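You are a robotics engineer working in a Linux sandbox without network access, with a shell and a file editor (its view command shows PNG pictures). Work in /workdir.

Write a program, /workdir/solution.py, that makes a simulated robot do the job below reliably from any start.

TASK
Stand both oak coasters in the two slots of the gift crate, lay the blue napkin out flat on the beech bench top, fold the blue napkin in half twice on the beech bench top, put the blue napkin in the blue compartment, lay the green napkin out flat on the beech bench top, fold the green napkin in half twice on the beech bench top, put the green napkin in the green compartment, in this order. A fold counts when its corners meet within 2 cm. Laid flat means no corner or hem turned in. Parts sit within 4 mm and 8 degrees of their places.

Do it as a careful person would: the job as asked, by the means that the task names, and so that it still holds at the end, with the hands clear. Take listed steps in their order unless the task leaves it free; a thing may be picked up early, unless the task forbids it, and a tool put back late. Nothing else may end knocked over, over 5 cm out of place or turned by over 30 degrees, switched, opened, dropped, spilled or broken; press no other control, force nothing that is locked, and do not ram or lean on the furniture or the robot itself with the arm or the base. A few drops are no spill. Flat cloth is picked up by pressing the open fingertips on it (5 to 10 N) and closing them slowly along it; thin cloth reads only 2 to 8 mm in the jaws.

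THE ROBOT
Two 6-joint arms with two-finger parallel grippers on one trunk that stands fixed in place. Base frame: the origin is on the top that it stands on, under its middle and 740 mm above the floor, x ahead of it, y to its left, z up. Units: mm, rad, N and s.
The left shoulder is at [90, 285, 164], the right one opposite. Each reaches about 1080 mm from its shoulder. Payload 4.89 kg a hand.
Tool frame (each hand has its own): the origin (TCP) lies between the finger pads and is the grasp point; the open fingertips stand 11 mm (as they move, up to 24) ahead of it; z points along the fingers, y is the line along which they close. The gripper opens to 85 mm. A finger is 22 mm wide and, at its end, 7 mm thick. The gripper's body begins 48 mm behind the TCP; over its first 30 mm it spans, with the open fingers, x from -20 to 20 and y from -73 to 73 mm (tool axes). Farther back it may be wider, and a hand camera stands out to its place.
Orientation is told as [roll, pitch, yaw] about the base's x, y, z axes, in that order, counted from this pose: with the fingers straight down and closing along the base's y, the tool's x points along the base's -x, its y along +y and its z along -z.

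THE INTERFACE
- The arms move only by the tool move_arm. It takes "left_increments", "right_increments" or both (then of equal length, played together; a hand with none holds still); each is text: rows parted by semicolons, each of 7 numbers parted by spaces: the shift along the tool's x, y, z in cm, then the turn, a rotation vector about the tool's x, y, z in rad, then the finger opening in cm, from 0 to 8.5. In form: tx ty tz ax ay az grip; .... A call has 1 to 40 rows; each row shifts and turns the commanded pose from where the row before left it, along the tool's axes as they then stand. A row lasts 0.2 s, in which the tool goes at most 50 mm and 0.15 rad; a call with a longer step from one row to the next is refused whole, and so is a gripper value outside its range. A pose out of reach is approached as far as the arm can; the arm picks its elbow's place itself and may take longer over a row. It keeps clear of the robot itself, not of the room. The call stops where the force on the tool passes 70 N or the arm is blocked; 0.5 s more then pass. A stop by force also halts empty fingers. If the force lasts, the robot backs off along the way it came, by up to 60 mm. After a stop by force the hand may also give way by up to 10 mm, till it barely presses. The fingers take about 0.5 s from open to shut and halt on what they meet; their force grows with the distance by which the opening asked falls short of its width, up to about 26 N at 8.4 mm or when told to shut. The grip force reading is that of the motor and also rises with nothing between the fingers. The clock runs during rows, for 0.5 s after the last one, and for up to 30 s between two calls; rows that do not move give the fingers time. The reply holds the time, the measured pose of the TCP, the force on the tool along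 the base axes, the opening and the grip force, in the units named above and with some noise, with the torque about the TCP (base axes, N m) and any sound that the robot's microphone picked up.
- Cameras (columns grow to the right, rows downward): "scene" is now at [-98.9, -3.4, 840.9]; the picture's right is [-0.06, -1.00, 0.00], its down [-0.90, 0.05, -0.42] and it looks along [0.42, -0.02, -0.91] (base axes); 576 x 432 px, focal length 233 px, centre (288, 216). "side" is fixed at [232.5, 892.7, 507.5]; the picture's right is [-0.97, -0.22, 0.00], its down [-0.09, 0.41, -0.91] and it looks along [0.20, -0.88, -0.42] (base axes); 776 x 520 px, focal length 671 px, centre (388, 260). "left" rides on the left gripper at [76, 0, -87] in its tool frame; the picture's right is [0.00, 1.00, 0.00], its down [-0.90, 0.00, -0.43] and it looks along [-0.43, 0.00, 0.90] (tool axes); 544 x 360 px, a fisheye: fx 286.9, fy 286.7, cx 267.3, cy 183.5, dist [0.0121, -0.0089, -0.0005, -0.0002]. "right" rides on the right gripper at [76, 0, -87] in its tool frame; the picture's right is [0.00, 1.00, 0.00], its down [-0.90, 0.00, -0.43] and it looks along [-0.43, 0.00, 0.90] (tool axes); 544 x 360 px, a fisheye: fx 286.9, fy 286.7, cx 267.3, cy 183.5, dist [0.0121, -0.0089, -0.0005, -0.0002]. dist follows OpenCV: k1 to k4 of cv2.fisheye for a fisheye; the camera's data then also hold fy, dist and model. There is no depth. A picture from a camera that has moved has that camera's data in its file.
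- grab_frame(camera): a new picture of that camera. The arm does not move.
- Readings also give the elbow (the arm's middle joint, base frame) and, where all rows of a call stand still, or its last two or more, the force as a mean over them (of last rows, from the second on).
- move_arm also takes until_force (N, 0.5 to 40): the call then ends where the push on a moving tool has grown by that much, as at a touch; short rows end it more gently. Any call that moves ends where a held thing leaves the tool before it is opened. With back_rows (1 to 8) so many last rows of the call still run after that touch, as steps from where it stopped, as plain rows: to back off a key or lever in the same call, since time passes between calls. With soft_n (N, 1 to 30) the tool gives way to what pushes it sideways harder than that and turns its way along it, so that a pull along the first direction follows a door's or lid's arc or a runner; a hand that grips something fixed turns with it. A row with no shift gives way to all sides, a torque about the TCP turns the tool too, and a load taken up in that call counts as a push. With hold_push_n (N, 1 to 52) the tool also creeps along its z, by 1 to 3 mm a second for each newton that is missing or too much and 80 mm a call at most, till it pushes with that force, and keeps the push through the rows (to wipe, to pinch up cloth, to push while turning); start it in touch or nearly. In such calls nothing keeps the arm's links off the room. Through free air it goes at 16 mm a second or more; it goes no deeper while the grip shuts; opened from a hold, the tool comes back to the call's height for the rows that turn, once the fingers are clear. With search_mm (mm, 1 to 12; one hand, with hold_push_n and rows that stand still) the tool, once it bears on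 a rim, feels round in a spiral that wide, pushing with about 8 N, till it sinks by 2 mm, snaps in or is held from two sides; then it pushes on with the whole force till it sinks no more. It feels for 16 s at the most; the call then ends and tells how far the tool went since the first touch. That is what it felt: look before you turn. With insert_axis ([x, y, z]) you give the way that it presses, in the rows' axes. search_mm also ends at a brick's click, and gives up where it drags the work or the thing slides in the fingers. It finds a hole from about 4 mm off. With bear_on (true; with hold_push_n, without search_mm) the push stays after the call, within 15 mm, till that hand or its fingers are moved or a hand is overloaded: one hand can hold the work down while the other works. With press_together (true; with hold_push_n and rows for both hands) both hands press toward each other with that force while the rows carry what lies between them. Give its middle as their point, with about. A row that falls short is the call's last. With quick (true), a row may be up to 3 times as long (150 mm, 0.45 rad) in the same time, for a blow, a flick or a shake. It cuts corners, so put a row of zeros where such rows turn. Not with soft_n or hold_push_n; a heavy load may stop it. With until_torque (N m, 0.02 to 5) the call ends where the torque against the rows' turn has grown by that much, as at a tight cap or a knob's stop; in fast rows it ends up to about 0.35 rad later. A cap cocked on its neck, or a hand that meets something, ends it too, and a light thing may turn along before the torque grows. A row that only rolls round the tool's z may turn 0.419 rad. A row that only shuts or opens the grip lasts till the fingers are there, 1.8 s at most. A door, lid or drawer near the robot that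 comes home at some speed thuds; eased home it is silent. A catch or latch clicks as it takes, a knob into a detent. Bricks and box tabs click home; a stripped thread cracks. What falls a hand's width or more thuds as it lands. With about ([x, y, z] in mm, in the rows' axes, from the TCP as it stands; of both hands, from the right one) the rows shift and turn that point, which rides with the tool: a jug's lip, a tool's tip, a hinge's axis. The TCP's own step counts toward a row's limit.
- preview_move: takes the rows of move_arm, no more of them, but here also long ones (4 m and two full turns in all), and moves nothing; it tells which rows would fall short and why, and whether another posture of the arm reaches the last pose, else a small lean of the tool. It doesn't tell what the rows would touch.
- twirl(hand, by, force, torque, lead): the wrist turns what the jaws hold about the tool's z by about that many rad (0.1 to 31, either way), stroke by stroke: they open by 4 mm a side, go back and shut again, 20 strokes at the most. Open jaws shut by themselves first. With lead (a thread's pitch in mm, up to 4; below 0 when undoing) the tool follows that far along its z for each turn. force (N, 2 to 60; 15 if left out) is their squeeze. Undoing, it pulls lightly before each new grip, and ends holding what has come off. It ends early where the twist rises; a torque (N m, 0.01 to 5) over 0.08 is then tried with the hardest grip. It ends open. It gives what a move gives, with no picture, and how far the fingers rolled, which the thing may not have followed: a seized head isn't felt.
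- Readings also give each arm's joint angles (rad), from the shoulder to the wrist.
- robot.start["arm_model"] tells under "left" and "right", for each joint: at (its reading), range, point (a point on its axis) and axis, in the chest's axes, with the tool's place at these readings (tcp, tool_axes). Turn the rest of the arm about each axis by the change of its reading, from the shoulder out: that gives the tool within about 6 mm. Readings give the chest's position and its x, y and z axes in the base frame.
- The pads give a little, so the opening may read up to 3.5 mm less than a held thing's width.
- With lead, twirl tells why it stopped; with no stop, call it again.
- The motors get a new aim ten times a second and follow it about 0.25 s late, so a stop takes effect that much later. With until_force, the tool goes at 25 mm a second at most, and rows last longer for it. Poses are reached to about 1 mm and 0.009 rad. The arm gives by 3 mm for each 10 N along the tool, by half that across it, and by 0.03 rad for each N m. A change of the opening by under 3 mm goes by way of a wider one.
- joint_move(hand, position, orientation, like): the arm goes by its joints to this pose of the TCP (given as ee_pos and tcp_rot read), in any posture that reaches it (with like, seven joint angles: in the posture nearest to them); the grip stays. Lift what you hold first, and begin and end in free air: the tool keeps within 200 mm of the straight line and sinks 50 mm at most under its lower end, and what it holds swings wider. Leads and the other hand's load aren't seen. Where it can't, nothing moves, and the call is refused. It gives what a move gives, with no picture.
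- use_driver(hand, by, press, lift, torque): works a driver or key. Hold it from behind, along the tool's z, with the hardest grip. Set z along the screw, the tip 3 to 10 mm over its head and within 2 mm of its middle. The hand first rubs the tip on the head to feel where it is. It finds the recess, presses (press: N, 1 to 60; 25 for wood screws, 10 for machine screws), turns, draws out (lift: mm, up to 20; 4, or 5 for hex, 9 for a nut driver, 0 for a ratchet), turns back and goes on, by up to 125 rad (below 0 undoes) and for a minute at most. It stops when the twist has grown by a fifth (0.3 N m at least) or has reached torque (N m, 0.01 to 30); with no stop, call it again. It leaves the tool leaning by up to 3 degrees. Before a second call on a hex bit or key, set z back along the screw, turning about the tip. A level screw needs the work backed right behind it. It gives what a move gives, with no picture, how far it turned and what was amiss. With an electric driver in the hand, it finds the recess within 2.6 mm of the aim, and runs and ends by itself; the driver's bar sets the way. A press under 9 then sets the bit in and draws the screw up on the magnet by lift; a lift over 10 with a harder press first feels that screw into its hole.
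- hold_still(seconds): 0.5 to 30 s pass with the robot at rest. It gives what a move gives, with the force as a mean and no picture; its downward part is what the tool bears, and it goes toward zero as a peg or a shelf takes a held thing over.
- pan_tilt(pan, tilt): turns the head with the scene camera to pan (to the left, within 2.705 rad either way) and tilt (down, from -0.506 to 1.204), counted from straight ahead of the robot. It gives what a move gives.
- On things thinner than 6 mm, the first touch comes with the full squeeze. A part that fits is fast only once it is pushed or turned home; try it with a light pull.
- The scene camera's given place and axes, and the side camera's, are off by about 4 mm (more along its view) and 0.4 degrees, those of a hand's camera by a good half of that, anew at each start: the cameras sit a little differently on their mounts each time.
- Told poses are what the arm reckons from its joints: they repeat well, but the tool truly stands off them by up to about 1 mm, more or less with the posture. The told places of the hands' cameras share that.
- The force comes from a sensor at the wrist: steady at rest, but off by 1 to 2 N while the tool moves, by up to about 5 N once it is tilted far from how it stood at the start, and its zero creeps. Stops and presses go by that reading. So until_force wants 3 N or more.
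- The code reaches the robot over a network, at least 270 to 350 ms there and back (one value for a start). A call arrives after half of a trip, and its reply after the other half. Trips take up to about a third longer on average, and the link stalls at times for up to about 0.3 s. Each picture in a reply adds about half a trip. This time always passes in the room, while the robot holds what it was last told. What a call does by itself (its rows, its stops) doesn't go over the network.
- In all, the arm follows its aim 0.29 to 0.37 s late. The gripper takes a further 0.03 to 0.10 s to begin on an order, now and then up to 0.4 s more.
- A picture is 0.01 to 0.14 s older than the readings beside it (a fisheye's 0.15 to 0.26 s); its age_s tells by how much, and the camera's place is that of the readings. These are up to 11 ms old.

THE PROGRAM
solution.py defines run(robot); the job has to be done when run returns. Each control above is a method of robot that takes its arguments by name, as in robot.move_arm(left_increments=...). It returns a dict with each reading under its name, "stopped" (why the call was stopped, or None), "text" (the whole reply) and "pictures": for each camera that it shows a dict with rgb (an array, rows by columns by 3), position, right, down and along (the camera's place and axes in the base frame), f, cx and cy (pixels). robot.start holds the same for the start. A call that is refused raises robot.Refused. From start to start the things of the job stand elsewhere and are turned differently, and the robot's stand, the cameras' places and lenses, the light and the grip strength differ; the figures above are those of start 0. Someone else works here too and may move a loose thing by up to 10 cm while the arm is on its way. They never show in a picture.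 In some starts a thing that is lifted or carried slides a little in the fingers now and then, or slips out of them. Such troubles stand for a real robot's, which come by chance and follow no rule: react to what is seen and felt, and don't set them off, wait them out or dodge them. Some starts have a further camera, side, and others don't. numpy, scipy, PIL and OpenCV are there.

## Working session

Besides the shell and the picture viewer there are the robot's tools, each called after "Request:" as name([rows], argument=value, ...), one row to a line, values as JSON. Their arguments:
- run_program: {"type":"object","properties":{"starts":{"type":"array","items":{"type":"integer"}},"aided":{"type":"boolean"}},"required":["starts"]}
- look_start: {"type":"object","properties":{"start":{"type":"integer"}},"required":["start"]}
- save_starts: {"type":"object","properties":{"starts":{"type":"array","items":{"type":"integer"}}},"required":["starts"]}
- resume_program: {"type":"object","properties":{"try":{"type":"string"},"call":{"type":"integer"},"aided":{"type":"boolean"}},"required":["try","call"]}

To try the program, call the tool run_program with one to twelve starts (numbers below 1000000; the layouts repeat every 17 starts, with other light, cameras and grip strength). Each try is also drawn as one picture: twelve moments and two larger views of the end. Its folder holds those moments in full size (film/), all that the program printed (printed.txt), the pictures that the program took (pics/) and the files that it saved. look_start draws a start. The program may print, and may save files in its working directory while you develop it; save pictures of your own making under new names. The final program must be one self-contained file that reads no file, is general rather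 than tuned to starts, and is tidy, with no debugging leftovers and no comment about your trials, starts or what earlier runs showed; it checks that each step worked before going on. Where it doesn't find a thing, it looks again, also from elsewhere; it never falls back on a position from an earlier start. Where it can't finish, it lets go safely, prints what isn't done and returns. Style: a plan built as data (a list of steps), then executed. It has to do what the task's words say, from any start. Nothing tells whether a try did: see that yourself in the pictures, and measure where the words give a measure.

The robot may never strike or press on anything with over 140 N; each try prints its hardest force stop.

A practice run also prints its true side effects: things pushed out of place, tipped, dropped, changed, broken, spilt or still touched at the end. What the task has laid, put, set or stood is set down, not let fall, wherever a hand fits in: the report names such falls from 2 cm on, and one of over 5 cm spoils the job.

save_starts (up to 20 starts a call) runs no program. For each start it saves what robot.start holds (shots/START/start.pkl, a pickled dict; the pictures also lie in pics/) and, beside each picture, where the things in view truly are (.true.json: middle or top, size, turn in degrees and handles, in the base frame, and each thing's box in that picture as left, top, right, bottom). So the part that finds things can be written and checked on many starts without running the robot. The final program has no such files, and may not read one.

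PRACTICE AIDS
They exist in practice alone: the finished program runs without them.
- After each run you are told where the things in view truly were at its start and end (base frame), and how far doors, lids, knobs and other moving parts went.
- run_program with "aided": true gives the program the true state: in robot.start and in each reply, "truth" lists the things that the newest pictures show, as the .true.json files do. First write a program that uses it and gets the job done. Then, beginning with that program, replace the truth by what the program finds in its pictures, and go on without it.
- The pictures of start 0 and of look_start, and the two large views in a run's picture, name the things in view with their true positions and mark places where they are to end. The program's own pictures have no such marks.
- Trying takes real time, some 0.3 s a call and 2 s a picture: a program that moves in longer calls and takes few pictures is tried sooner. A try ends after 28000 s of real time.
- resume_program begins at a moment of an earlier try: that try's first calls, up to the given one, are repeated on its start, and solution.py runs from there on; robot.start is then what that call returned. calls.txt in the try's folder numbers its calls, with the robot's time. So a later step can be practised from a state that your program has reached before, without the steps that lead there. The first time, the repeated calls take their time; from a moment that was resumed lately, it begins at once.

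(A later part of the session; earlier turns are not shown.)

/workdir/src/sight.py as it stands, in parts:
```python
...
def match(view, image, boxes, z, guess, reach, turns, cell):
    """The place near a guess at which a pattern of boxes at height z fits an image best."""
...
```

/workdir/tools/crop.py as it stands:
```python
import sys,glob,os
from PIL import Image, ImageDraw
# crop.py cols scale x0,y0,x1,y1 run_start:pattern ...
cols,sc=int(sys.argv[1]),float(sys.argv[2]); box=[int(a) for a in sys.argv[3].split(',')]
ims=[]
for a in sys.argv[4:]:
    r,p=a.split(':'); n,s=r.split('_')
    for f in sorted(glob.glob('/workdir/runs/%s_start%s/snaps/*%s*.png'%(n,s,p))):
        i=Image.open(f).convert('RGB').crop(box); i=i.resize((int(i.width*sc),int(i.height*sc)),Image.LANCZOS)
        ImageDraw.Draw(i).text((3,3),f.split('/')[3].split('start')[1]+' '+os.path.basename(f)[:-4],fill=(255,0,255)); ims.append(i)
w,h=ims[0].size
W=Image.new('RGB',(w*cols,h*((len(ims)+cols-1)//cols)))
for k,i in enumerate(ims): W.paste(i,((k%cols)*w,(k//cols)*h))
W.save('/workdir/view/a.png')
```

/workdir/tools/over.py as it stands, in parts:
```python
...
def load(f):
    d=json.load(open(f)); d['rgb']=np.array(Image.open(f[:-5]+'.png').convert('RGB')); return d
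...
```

```bash
cd /workdir; for f in runs/055_start*/log.txt runs/056_start*/log.txt runs/058_start*/log.txt; do if grep -q "^T stowed" $f; then echo == $f; grep -E "^(T (regripped|eased|tested|hanging|stowed|tried)|bite|stow|BITE)" $f | cut -c1-130; fi; done
```

```text
== runs/055_start121/log.txt
T regripped [[365,-64,4],[368,-94,2],[346,-90,1],[344,-92,1]] gap 35 open 84.4 2.4
T hanging [[446,-35,133],[440,-54,121],[415,-35,122],[433,-38,128]] gap 33 open 84.4 2.4
T regripped [[359,-34,4],[362,-59,1],[351,-42,1],[351,-44,1]] gap 25 open 84.4 5.6
T hanging [[446,-39,153],[441,-62,149],[432,-36,140],[432,-42,147]] gap 29 open 84.4 4.8
T regripped [[356,-42,5],[359,-68,1],[357,-50,1],[355,-52,1]] gap 26 open 84.4 3.6
T hanging [[629,-182,154],[622,-208,154],[611,-182,141],[616,-186,146]] gap 31 open 84.4 3.6
T stowed [[520,-183,11],[518,-211,9],[525,-188,7],[524,-190,7]] gap 28 open 84.4 85.2
== runs/055_start122/log.txt
T regripped [[359,-77,12],[376,-78,1],[374,-69,1],[365,-78,1]] gap 20 open 84.0 3.6
T hanging [[450,-39,139],[447,-36,120],[430,-34,105],[441,-38,122]] gap 40 open 84.0 3.1
T regripped [[354,-48,12],[369,-46,2],[379,-41,1],[369,-40,2]] gap 28 open 84.0 6.5
T hanging [[454,-46,169],[449,-43,148],[434,-33,125],[444,-31,143]] gap 50 open 84.0 6.0
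T regripped [[336,-47,11],[350,-45,2],[366,-41,1],[351,-40,2]] gap 32 open 84.0 6.5
T hanging [[639,-292,173],[635,-289,152],[621,-282,128],[629,-279,146]] gap 49 open 84.0 6.0
T stowed [[506,-292,19],[522,-290,8],[536,-287,7],[522,-285,8]] gap 33 open 84.0 85.3
T regripped [[359,-74,14],[342,-74,10],[366,-72,1],[367,-71,13]] gap 26 open 2.9 84.5
T hanging [[439,-29,118],[449,-32,117],[417,-17,101],[443,-22,105]] gap 39 open 2.9 84.5
T regripped [[352,-34,7],[350,-31,18],[366,-24,1],[364,-27,12]] gap 24 open 9.1 84.5
T hanging [[449,-46,168],[460,-44,162],[432,-39,143],[449,-33,148]] gap 34 open 8.8 84.5
T regripped [[340,-46,7],[341,-44,18],[356,-40,1],[353,-41,12]] gap 23 open 7.5 84.5
T hanging [[454,-49,173],[467,-49,167],[445,-48,150],[458,-40,154]] gap 28 open 7.5 84.5
== runs/055_start124/log.txt
T regripped [[367,-56,6],[368,-60,6],[368,-72,1],[371,-67,1]] gap 17 open 84.0 10.8
T hanging [[444,-35,147],[444,-39,144],[428,-39,125],[442,-37,131]] gap 27 open 84.0 10.1
T regripped [[359,-34,6],[360,-40,5],[375,-40,1],[372,-40,3]] gap 18 open 84.0 8.7
T hanging [[441,-33,164],[442,-32,153],[428,-34,134],[438,-34,139]] gap 33 open 84.0 4.8
T regripped [[326,-34,19],[325,-38,20],[342,-44,1],[339,-42,8]] gap 26 open 84.0 8.7
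T hanging [[632,-99,181],[628,-115,177],[610,-127,141],[617,-117,160]] gap 54 open 84.0 8.4
T stowed [[507,-103,9],[500,-131,9],[540,-135,7],[523,-126,9]] gap 46 open 84.0 85.1
T regripped [[348,-84,18],[353,-84,11],[349,-77,1],[350,-81,3]] gap 18 open 8.7 84.4
T hanging [[466,-37,152],[460,-41,144],[433,-36,135],[447,-41,141]] gap 37 open 6.8 84.4
== runs/055_start125/log.txt
T regripped [[368,-71,6],[373,-67,5],[369,-46,1],[359,-63,1]] gap 26 open 85.2 3.6
T hanging [[454,-50,154],[446,-47,142],[423,-29,136],[440,-41,150]] gap 42 open 85.2 3.6
T regripped [[349,-52,6],[358,-48,7],[355,-32,1],[345,-43,1]] gap 21 open 85.2 6.8
T hanging [[449,-56,151],[443,-53,138],[429,-38,132],[434,-50,148]] gap 33 open 85.2 6.0
T regripped [[334,-59,8],[346,-57,8],[350,-41,1],[333,-56,1]] gap 25 open 85.2 2.8
T hanging [[628,-209,160],[622,-209,150],[610,-192,137],[616,-203,152]] gap 34 open 85.2 2.8
T stowed [[501,-207,15],[508,-209,14],[518,-192,7],[503,-203,7]] gap 24 open 85.2 85.2
T regripped [[341,78,10],[353,76,7],[363,72,1],[362,70,9]] gap 25 open 9.6 84.0
T hanging [[453,45,158],[454,-32,59],[426,38,87],[405,-62,31]] gap 173 open 9.2 84.0
T regripped [[340,48,12],[429,-74,40],[384,63,8],[395,-63,32]] gap 154 open 5.6 84.0
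T hanging [[465,24,172],[452,-97,98],[442,49,120],[410,-100,103]] gap 153 open 2.0 84.0
T regripped [[312,33,6],[384,-99,1],[360,50,6],[377,-57,1]] gap 151 open 4.0 84.0
T hanging [[455,20,210],[433,-84,89],[439,31,131],[395,-57,74]] gap 167 open 3.6 84.0
== runs/055_start126/log.txt
T regripped [[379,-55,10],[381,-63,9],[378,-66,1],[380,-64,1]] gap 14 open 84.0 8.4
T hanging [[438,-46,127],[459,66,30],[431,-31,103],[375,24,31]] gap 150 open 84.0 8.0
T regripped [[337,-60,6],[422,96,37],[353,-44,10],[376,42,13]] gap 180 open 84.0 7.7
T hanging [[459,-37,161],[442,79,81],[457,-20,151],[405,25,79]] gap 142 open 84.0 5.9
T regripped [[331,-47,10],[403,109,41],[348,-34,6],[374,59,48]] gap 175 open 84.0 8.8
T hanging [[626,-187,224],[610,-131,3],[635,-180,87],[489,-46,37]] gap 271 open 84.0 1.8
T stowed [[435,-185,21],[588,-146,1],[540,-177,7],[506,-32,37]] gap 169 open 84.0 85.0
== runs/055_start127/log.txt
T regripped [[353,-70,16],[363,-82,1],[353,-69,1],[350,-72,2]] gap 22 open 84.0 8.4
T hanging [[458,-40,143],[445,-45,118],[426,-37,127],[436,-35,129]] gap 36 open 84.0 8.0
T regripped [[350,-38,18],[373,-42,3],[360,-42,1],[359,-42,2]] gap 28 open 84.0 7.6
T hanging [[462,-39,175],[455,-44,148],[422,-25,128],[443,-37,153]] gap 63 open 84.0 7.6
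T regripped [[336,-43,17],[357,-49,3],[365,-41,1],[344,-49,1]] gap 33 open 84.0 8.4
T hanging [[640,-284,174],[634,-285,147],[614,-274,127],[622,-283,152]] gap 55 open 84.0 6.3
T stowed [[501,-288,21],[523,-291,8],[533,-282,7],[510,-291,7]] gap 35 open 84.0 85.3
T regripped [[348,51,32],[366,82,1],[370,79,1],[372,78,1]] gap 48 open 3.1 84.4
T hanging [[465,5,133],[447,15,104],[432,16,98],[436,8,96]] gap 49 open 2.1 84.4
T regripped [[340,4,30],[368,23,2],[369,24,1],[375,15,2]] gap 46 open 9.7 84.4
T hanging [[469,26,173],[449,42,147],[434,33,136],[442,34,139]] gap 51 open 9.7 84.4
T regripped [[336,31,23],[355,45,1],[360,43,1],[360,40,2]] gap 35 open 8.0 84.4
T hanging [[466,32,176],[447,46,149],[434,32,137],[441,37,141]] gap 50 open 7.6 84.4
== runs/055_start128/log.txt
T regripped [[356,-67,20],[374,-69,5],[349,-77,1],[340,-76,2]] gap 35 open 84.0 8.4
T hanging [[346,-70,20],[370,-69,6],[344,-77,1],[335,-75,2]] gap 36 open 84.0 6.4
T regripped [[336,-67,22],[371,-63,6],[347,-75,1],[337,-74,2]] gap 39 open 84.0 8.8
T hanging [[447,-18,119],[468,44,31],[435,-35,102],[374,28,30]] gap 124 open 84.0 8.4
T regripped [[363,-16,16],[430,14,20],[367,-31,1],[346,57,0]] gap 96 open 84.0 5.2
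T hanging [[623,-180,156],[630,-165,74],[614,-180,135],[555,-102,65]] gap 138 open 84.0 4.4
T stowed [[523,-186,10],[583,-214,14],[537,-193,7],[570,-85,1]] gap 130 open 84.0 85.2
== runs/055_start130/log.txt
T regripped [[363,-72,7],[370,-77,3],[366,-76,1],[362,-77,1]] gap 9 open 84.6 9.0
T hanging [[450,-42,148],[450,-43,136],[425,-34,124],[435,-37,132]] gap 36 open 84.6 9.0
T regripped [[357,-45,7],[368,-45,5],[371,-45,1],[367,-45,2]] gap 15 open 84.6 10.1
T hanging [[450,-43,146],[449,-40,130],[424,-35,121],[433,-36,127]] gap 37 open 84.6 10.1
T regripped [[346,-46,6],[361,-43,5],[359,-50,1],[356,-49,2]] gap 15 open 84.6 5.9
T hanging [[628,-136,133],[625,-132,119],[617,-132,108],[616,-128,118]] gap 28 open 84.6 2.7
T stowed [[522,-145,12],[538,-144,12],[546,-146,7],[537,-143,8]] gap 25 open 84.6 85.0
T regripped [[375,72,15],[378,77,13],[373,75,2],[375,69,9]] gap 13 open 10.5 84.6
T hanging [[462,39,148],[457,38,132],[428,38,124],[450,32,134]] gap 42 open 10.5 84.6
T regripped [[362,41,15],[371,41,17],[373,42,1],[367,41,12]] gap 18 open 9.4 84.6
T hanging [[460,37,146],[455,39,131],[433,36,124],[450,32,132]] gap 35 open 9.4 84.6
T regripped [[335,48,13],[346,52,12],[347,53,1],[343,49,10]] gap 18 open 5.5 84.6
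T hanging [[456,22,160],[452,24,145],[429,31,127],[445,10,146]] gap 44 open 5.5 84.6
== runs/055_start131/log.txt
T regripped [[359,-82,6],[363,-82,5],[353,-83,1],[352,-84,1]] gap 12 open 85.3 8.8
T hanging [[429,-32,117],[477,27,30],[416,-30,102],[360,33,30]] gap 129 open 85.3 8.3
T regripped [[352,-44,2],[419,-42,23],[359,-47,1],[353,48,1]] gap 114 open 85.3 7.3
T hanging [[425,-21,149],[444,-3,67],[425,-20,126],[383,39,63]] gap 113 open 85.3 5.7
T regripped [[338,-38,2],[393,-50,43],[362,-39,1],[399,52,34]] gap 113 open 85.3 5.2
T hanging [[611,-273,155],[634,-267,74],[613,-268,128],[583,-193,65]] gap 124 open 85.3 2.9
T stowed [[519,-276,7],[582,-302,20],[545,-268,7],[572,-188,2]] gap 116 open 85.3 85.3
== runs/056_start132/log.txt
T regripped [[354,69,12],[357,76,8],[352,73,1],[354,72,1]] gap 12 open 84.5 7.2
T hanging [[632,-186,70],[632,-184,63],[612,-189,59],[614,-181,65]] gap 23 open 84.5 5.6
T stowed [[535,-188,19],[540,-182,15],[542,-183,7],[541,-182,7]] gap 15 open 84.5 37.1
== runs/056_start133/log.txt
T regripped [[354,-77,5],[354,-81,3],[354,-79,1],[353,-78,2]] gap 4 open 85.2 7.2
T hanging [[631,-187,74],[631,-188,68],[611,-183,60],[622,-182,66]] gap 25 open 85.2 6.0
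T stowed [[539,-187,11],[538,-192,11],[540,-192,7],[537,-191,8]] gap 6 open 85.2 37.2
== runs/056_start136/log.txt
T regripped [[337,-72,17],[340,-77,12],[339,-84,1],[342,-86,3]] gap 20 open 84.5 10.8
T hanging [[627,-197,80],[620,-191,62],[598,-192,45],[608,-191,41]] gap 46 open 84.5 10.1
T stowed [[525,-196,25],[544,-191,20],[558,-195,16],[558,-195,22]] gap 34 open 84.5 36.7
== runs/056_start139/log.txt
T regripped [[368,-72,12],[367,-73,9],[365,-75,1],[370,-80,1]] gap 14 open 84.4 10.4
T hanging [[630,-288,65],[627,-288,64],[608,-283,48],[617,-290,48]] gap 28 open 84.4 10.4
T stowed [[539,-291,18],[539,-290,17],[553,-292,7],[552,-297,8]] gap 18 open 84.4 37.1
T regripped [[341,-66,5],[356,-81,12],[361,-87,1],[362,-88,2]] gap 31 open 10.4 85.3
T hanging [[626,-60,88],[634,-72,71],[611,-63,47],[620,-77,53]] gap 44 open 9.9 85.3
T stowed [[519,-61,12],[532,-74,21],[551,-75,7],[551,-77,9]] gap 36 open 37.1 85.3
== runs/056_start141/log.txt
T regripped [[355,-74,9],[358,-74,1],[351,-71,1],[356,-77,1]] gap 9 open 84.7 10.4
T hanging [[624,-126,61],[620,-117,45],[600,-125,37],[620,-129,35]] gap 34 open 84.7 9.1
T stowed [[540,-137,17],[554,-127,21],[558,-140,18],[559,-139,22]] gap 20 open 84.7 37.2
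T regripped [[362,-57,10],[367,-58,2],[365,-68,1],[370,-63,1]] gap 15 open 8.4 84.4
T hanging [[635,92,71],[621,87,64],[611,88,58],[616,83,61]] gap 28 open 6.8 84.4
T stowed [[536,87,16],[541,84,9],[543,79,7],[542,79,8]] gap 14 open 37.2 84.4
== runs/056_start142/log.txt
T regripped [[351,-67,10],[359,-66,10],[359,-73,1],[361,-71,1]] gap 14 open 84.4 9.9
T hanging [[609,-170,63],[649,-116,1],[602,-192,28],[559,-58,14]] gap 141 open 84.4 9.6
T stowed [[543,-172,13],[572,-155,1],[559,-205,28],[556,-56,23]] gap 149 open 84.4 37.1
```

```bash
cd /workdir; python3 - <<'E'
import glob,json
for s,ts in ((162,(524,555,607,637)),(157,(268,337,804)),(160,(648,725,817)),(161,(0,)),(164,(0,))):
    for f in sorted(glob.glob(f'runs/060_start{s}/snaps/*lookat_*.json')):
        t=json.load(open(f))['t']
        if any(abs(t-x)<2 for x in ts): print(f'060_{s}:'+f.split('/')[-1][:4],end=' ')
E
python3 tools/crop.py 4 1.5 140,30,400,250 $(python3 - <<'E'
import glob,json
for s,ts in ((162,(524,555,607,637)),(157,(237,268,337,804)),(160,(616,648,725,817))):
    for f in sorted(glob.glob(f'runs/060_start{s}/snaps/*lookat_*.json')):
        t=json.load(open(f))['t']
        if any(abs(t-x)<1.5 for x in ts): print(f'060_{s}:'+f.split('/')[-1][:4],end=' ')
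E
)
```

```text
060_162:046_ 060_162:048_ 060_162:052_ 060_162:053_ 060_157:029_ 060_157:030_ 060_157:035_ 060_157:036_ 060_157:068_ 060_157:069_ 060_160:056_ 060_160:062_ 060_160:067_ 060_160:068_ 
```

View /workdir/view/a.png

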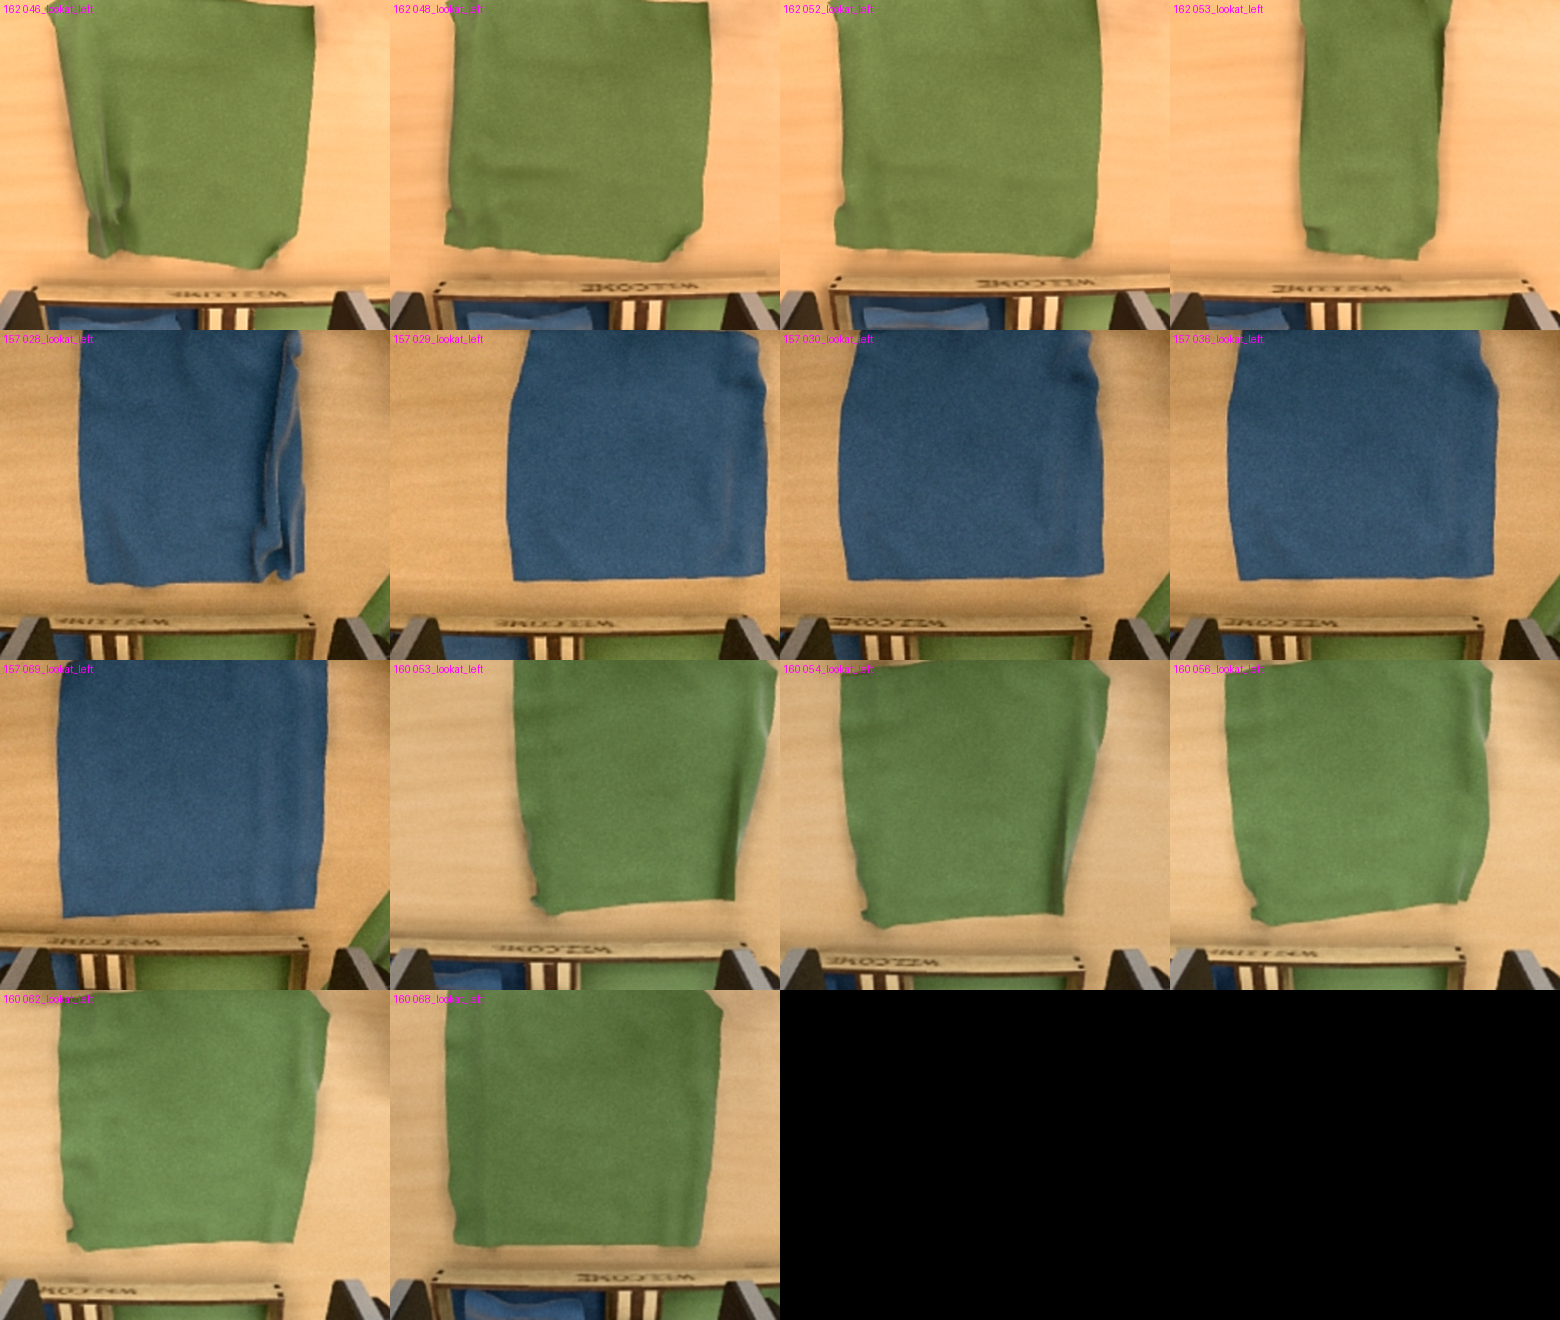

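```bash
cd /workdir; cat > tools/flats.py <<'E'
import glob,re,numpy as np
rows=[]
for f in sorted(glob.glob('runs/05[5-9]_start*/log.txt')+glob.glob('runs/060_start*/log.txt')):
    L=open(f).read().split('\n'); seen=None; seq=''
    for i,l in enumerate(L):
        if l.startswith('seen area'): seen=l
        if l.startswith('flat? '): fl=l
        seq+={'SMOO':'m','STRO':'k','tip ':'S'}.get(l[:4],'')+('H' if l.startswith('hems [(') else '')
        if l.startswith('T halved') or l.startswith('T swept'): pass
        if l.startswith('T flat'):
            m=re.match(r'seen area ([\d.]+) quad .* sides \[(.*?)\] dents \[(.*?)\] t .*\]\],([\d.]+),([\d.]+)\)',seen)
            h=next((x for x in L[i:] if x.startswith('T halved')),None)
            if not m or not h: continue
            c=np.array(eval(h.split()[2]),float); g=max(np.linalg.norm(c[0]-c[1]),np.linalg.norm(c[2]-c[3]))
            sp=[float(x) for x in re.search(r'spans \[(.*?)\]',fl)[1].split()]; dg=[float(x) for x in re.search(r'diagonals \[(.*?)\]',fl)[1].split()]
            q=list(map(float,m[2].split()))
            rows.append((g,f[5:17],float(m[1]),min(q),min(q[0]+q[2],q[1]+q[3])/2,min(sp),abs(dg[0]-dg[1]),max(map(float,m[3].split())),float(m[4]),float(m[5]),seq[-9:])); seq=''
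print('gap run area qmin qpair tipmin diag dent | open top')
for r in sorted(rows): print('%3.0f %s %.2f %3.0f %3.0f %3.0f %2.0f %2.0f | %.2f %2.0f %s'%r)
E
python3 tools/flats.py
```

```text
gap run area qmin qpair tipmin diag dent | open top
  2 060_start163 0.95 237 240 242  8 10 | 0.95  9 SHmkkm
  3 060_start165 0.93 235 238 240  4  7 | 0.96  7 SHmkm
  3 060_start167 0.98 241 244 246 10  5 | 0.97  5 SHm
  4 056_start133 1.02 248 252 248 10  5 | 0.98  6 SHm
  4 056_start133 1.02 249 250 249  5  7 | 0.97  9 SHm
  4 059_start150 0.98 242 245 244  8  5 | 0.98  8 SHm
  4 060_start167 0.97 240 244 243 13  5 | 0.97  7 SHm
  4 059_start149 0.97 238 245 244  8  5 | 0.96 12 SHmk
  5 060_start160 0.99 246 247 246  2  3 | 0.98  7 SHm
  5 059_start153 1.01 245 250 247  8  6 | 0.99  6 SHm
  5 059_start144 0.98 245 245 245  3  5 | 0.97 10 SHmkkmHm
  6 059_start146 0.97 245 245 244  4  7 | 0.97 10 SSHmk
  6 056_start132 0.97 241 245 243 10  3 | 0.96  7 SHmkmHm
  6 060_start164 0.99 242 246 244  7  4 | 0.98  8 SHm
  6 056_start142 0.99 245 248 245  4  5 | 0.98  8 SHmkm
  6 055_start126 0.98 244 246 244  4  4 | 0.97 10 SHmkmHm
  6 059_start151 0.97 244 245 243  5  7 | 0.97 12 SHm
  6 055_start121 0.95 236 240 242  6  3 | 0.96  9 SHHm
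  6 056_start141 0.98 243 246 245 11  7 | 0.97  6 SHm
  6 059_start148 1.00 246 248 248  6  6 | 0.98  7 SHm
  6 059_start147 0.99 244 248 246 12  6 | 0.98  7 SHmk
  7 060_start162 1.00 247 248 245  1  3 | 0.98 10 SHm
  7 059_start149 0.98 241 245 247  7  8 | 0.96  7 SHmkkmHm
  7 055_start124 0.98 239 244 241  8  5 | 0.98  7 SHm
  8 059_start154 1.00 245 250 245 16  8 | 0.97  9 SHmkkm
  8 060_start159 0.97 242 242 247 20  7 | 0.95  7 SHmkm
  8 060_start158 0.98 240 245 244  8  4 | 0.98  6 SHm
  8 055_start130 0.99 241 247 244  5  4 | 0.98  7 SHm
  8 056_start136 1.00 246 248 246 10  5 | 0.98 11 Hm
  8 056_start142 0.96 238 242 242 14  5 | 0.96  8 SHmkm
  9 055_start131 0.98 241 246 243 15  4 | 0.97 11 SHmk
  9 056_start138 1.00 249 250 247  3  4 | 0.98 10 SHm
  9 059_start150 0.96 243 244 244  8  4 | 0.97  9 SHmkkmHm
  9 059_start154 1.00 244 250 243  6  7 | 0.98 12 SHm
  9 056_start141 0.97 238 243 243 12  5 | 0.96  6 SHm
  9 055_start124 0.96 240 244 240 19  5 | 0.96  9 SHSHmkm
  9 055_start127 0.98 240 245 241  2  3 | 0.98  7 SHm
 10 056_start140 0.98 241 245 243 11  4 | 0.97  7 SHm
 10 059_start144 0.98 242 247 242  0  6 | 0.98  8 SHmk
 10 055_start121 0.95 236 242 237 15  5 | 0.97  7 SHmm
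 11 059_start146 0.99 246 247 248 14  9 | 0.98 13 SHmkkm
 11 060_start161 1.00 246 249 244  4  3 | 0.98  7 SHmkkmHm
 11 060_start163 0.97 242 244 245 13  4 | 0.97  5 SHm
 11 059_start153 0.99 240 247 242 12  8 | 0.97  9 SHmkkm
 11 060_start159 0.99 243 248 243  8  5 | 0.98 10 SHm
 12 055_start125 0.97 243 244 242  2  5 | 0.97 10 SHmkkm
 12 060_start166 0.97 242 244 244 16  9 | 0.96 10 SHmkkm
 12 056_start143 0.97 245 246 243  4  5 | 0.98  7 SHmkkmHm
 12 055_start122 1.01 248 250 247  6  5 | 0.97  9 SHm
 13 059_start152 0.99 242 247 242  5  4 | 0.97  7 SHm
 13 056_start136 1.00 247 248 246  4  4 | 0.99 10 SHmkmHmk
 13 059_start147 0.99 245 248 245  5  4 | 0.98 12 HHmkkmHmk
 13 060_start161 0.96 239 243 241 10  5 | 0.95 10 SHm
 13 055_start126 0.96 241 244 242 19  5 | 0.96 13 SHmkm
 14 055_start120 0.96 242 244 243  7  5 | 0.97 11 SSHmmHm
 14 055_start130 0.99 246 248 247 14  8 | 0.96  9 SHm
 14 059_start145 0.98 243 245 244  9  5 | 0.96  8 SHm
 14 056_start139 0.97 240 244 244 17  7 | 0.96 12 SHmkm
 14 060_start158 0.96 241 244 241 24  6 | 0.95  9 SSHmm
 14 055_start128 0.97 244 246 243  1  4 | 0.98 10 SHm
 15 056_start132 0.97 242 244 244 17  4 | 0.96 13 SHmkm
 16 055_start131 0.97 243 244 243 21  5 | 0.96  9 HmHHSHmkm
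 17 056_start136 0.98 242 246 244 22  7 | 0.96  8 SSHmm
 17 055_start127 0.95 237 241 240  7 10 | 0.95 11 SHmm
 17 055_start125 0.96 239 243 240  8  4 | 0.97  7 SHm
 18 060_start166 0.99 244 246 245 16  7 | 0.97 13 SHmkkm
 18 059_start145 0.98 246 247 247  1  5 | 0.98 14 SHmkkmHmk
 19 059_start151 0.98 241 246 241 13  5 | 0.97 10 SSSHmkm
 19 055_start122 1.00 244 246 247 20  5 | 0.96 15 SSSHmkm
 22 056_start139 0.97 237 244 240 12 11 | 0.95  8 SHmHmkkm
 23 059_start148 0.96 238 242 242 22  5 | 0.94  8 SHmkm
 24 055_start128 0.96 237 240 239  5  5 | 0.97  9 SHmkkmHmm
 27 059_start146 0.97 241 244 243 13  7 | 0.95  9 SHmk
 27 055_start129 0.98 243 246 246  1  3 | 0.98 20 HHmkkHmkk
 28 059_start144 0.97 244 244 243  7  7 | 0.97 11 SSHm
 29 056_start138 0.98 240 246 243 18  5 | 0.96  9 HSSHmm
 31 059_start154 0.98 235 246 236 14  6 | 0.96 11 SSHmkm
 32 055_start123 0.98 244 248 241 10  4 | 0.97 14 HSHmk
 38 060_start162 0.95 234 238 240 11  9 | 0.93 14 SHmmk
 41 060_start157 0.96 242 243 242 21  6 | 0.94 23 kkmSHmkkm
 74 055_start123 0.99 240 248 244  3  7 | 0.97 11 SHm
```

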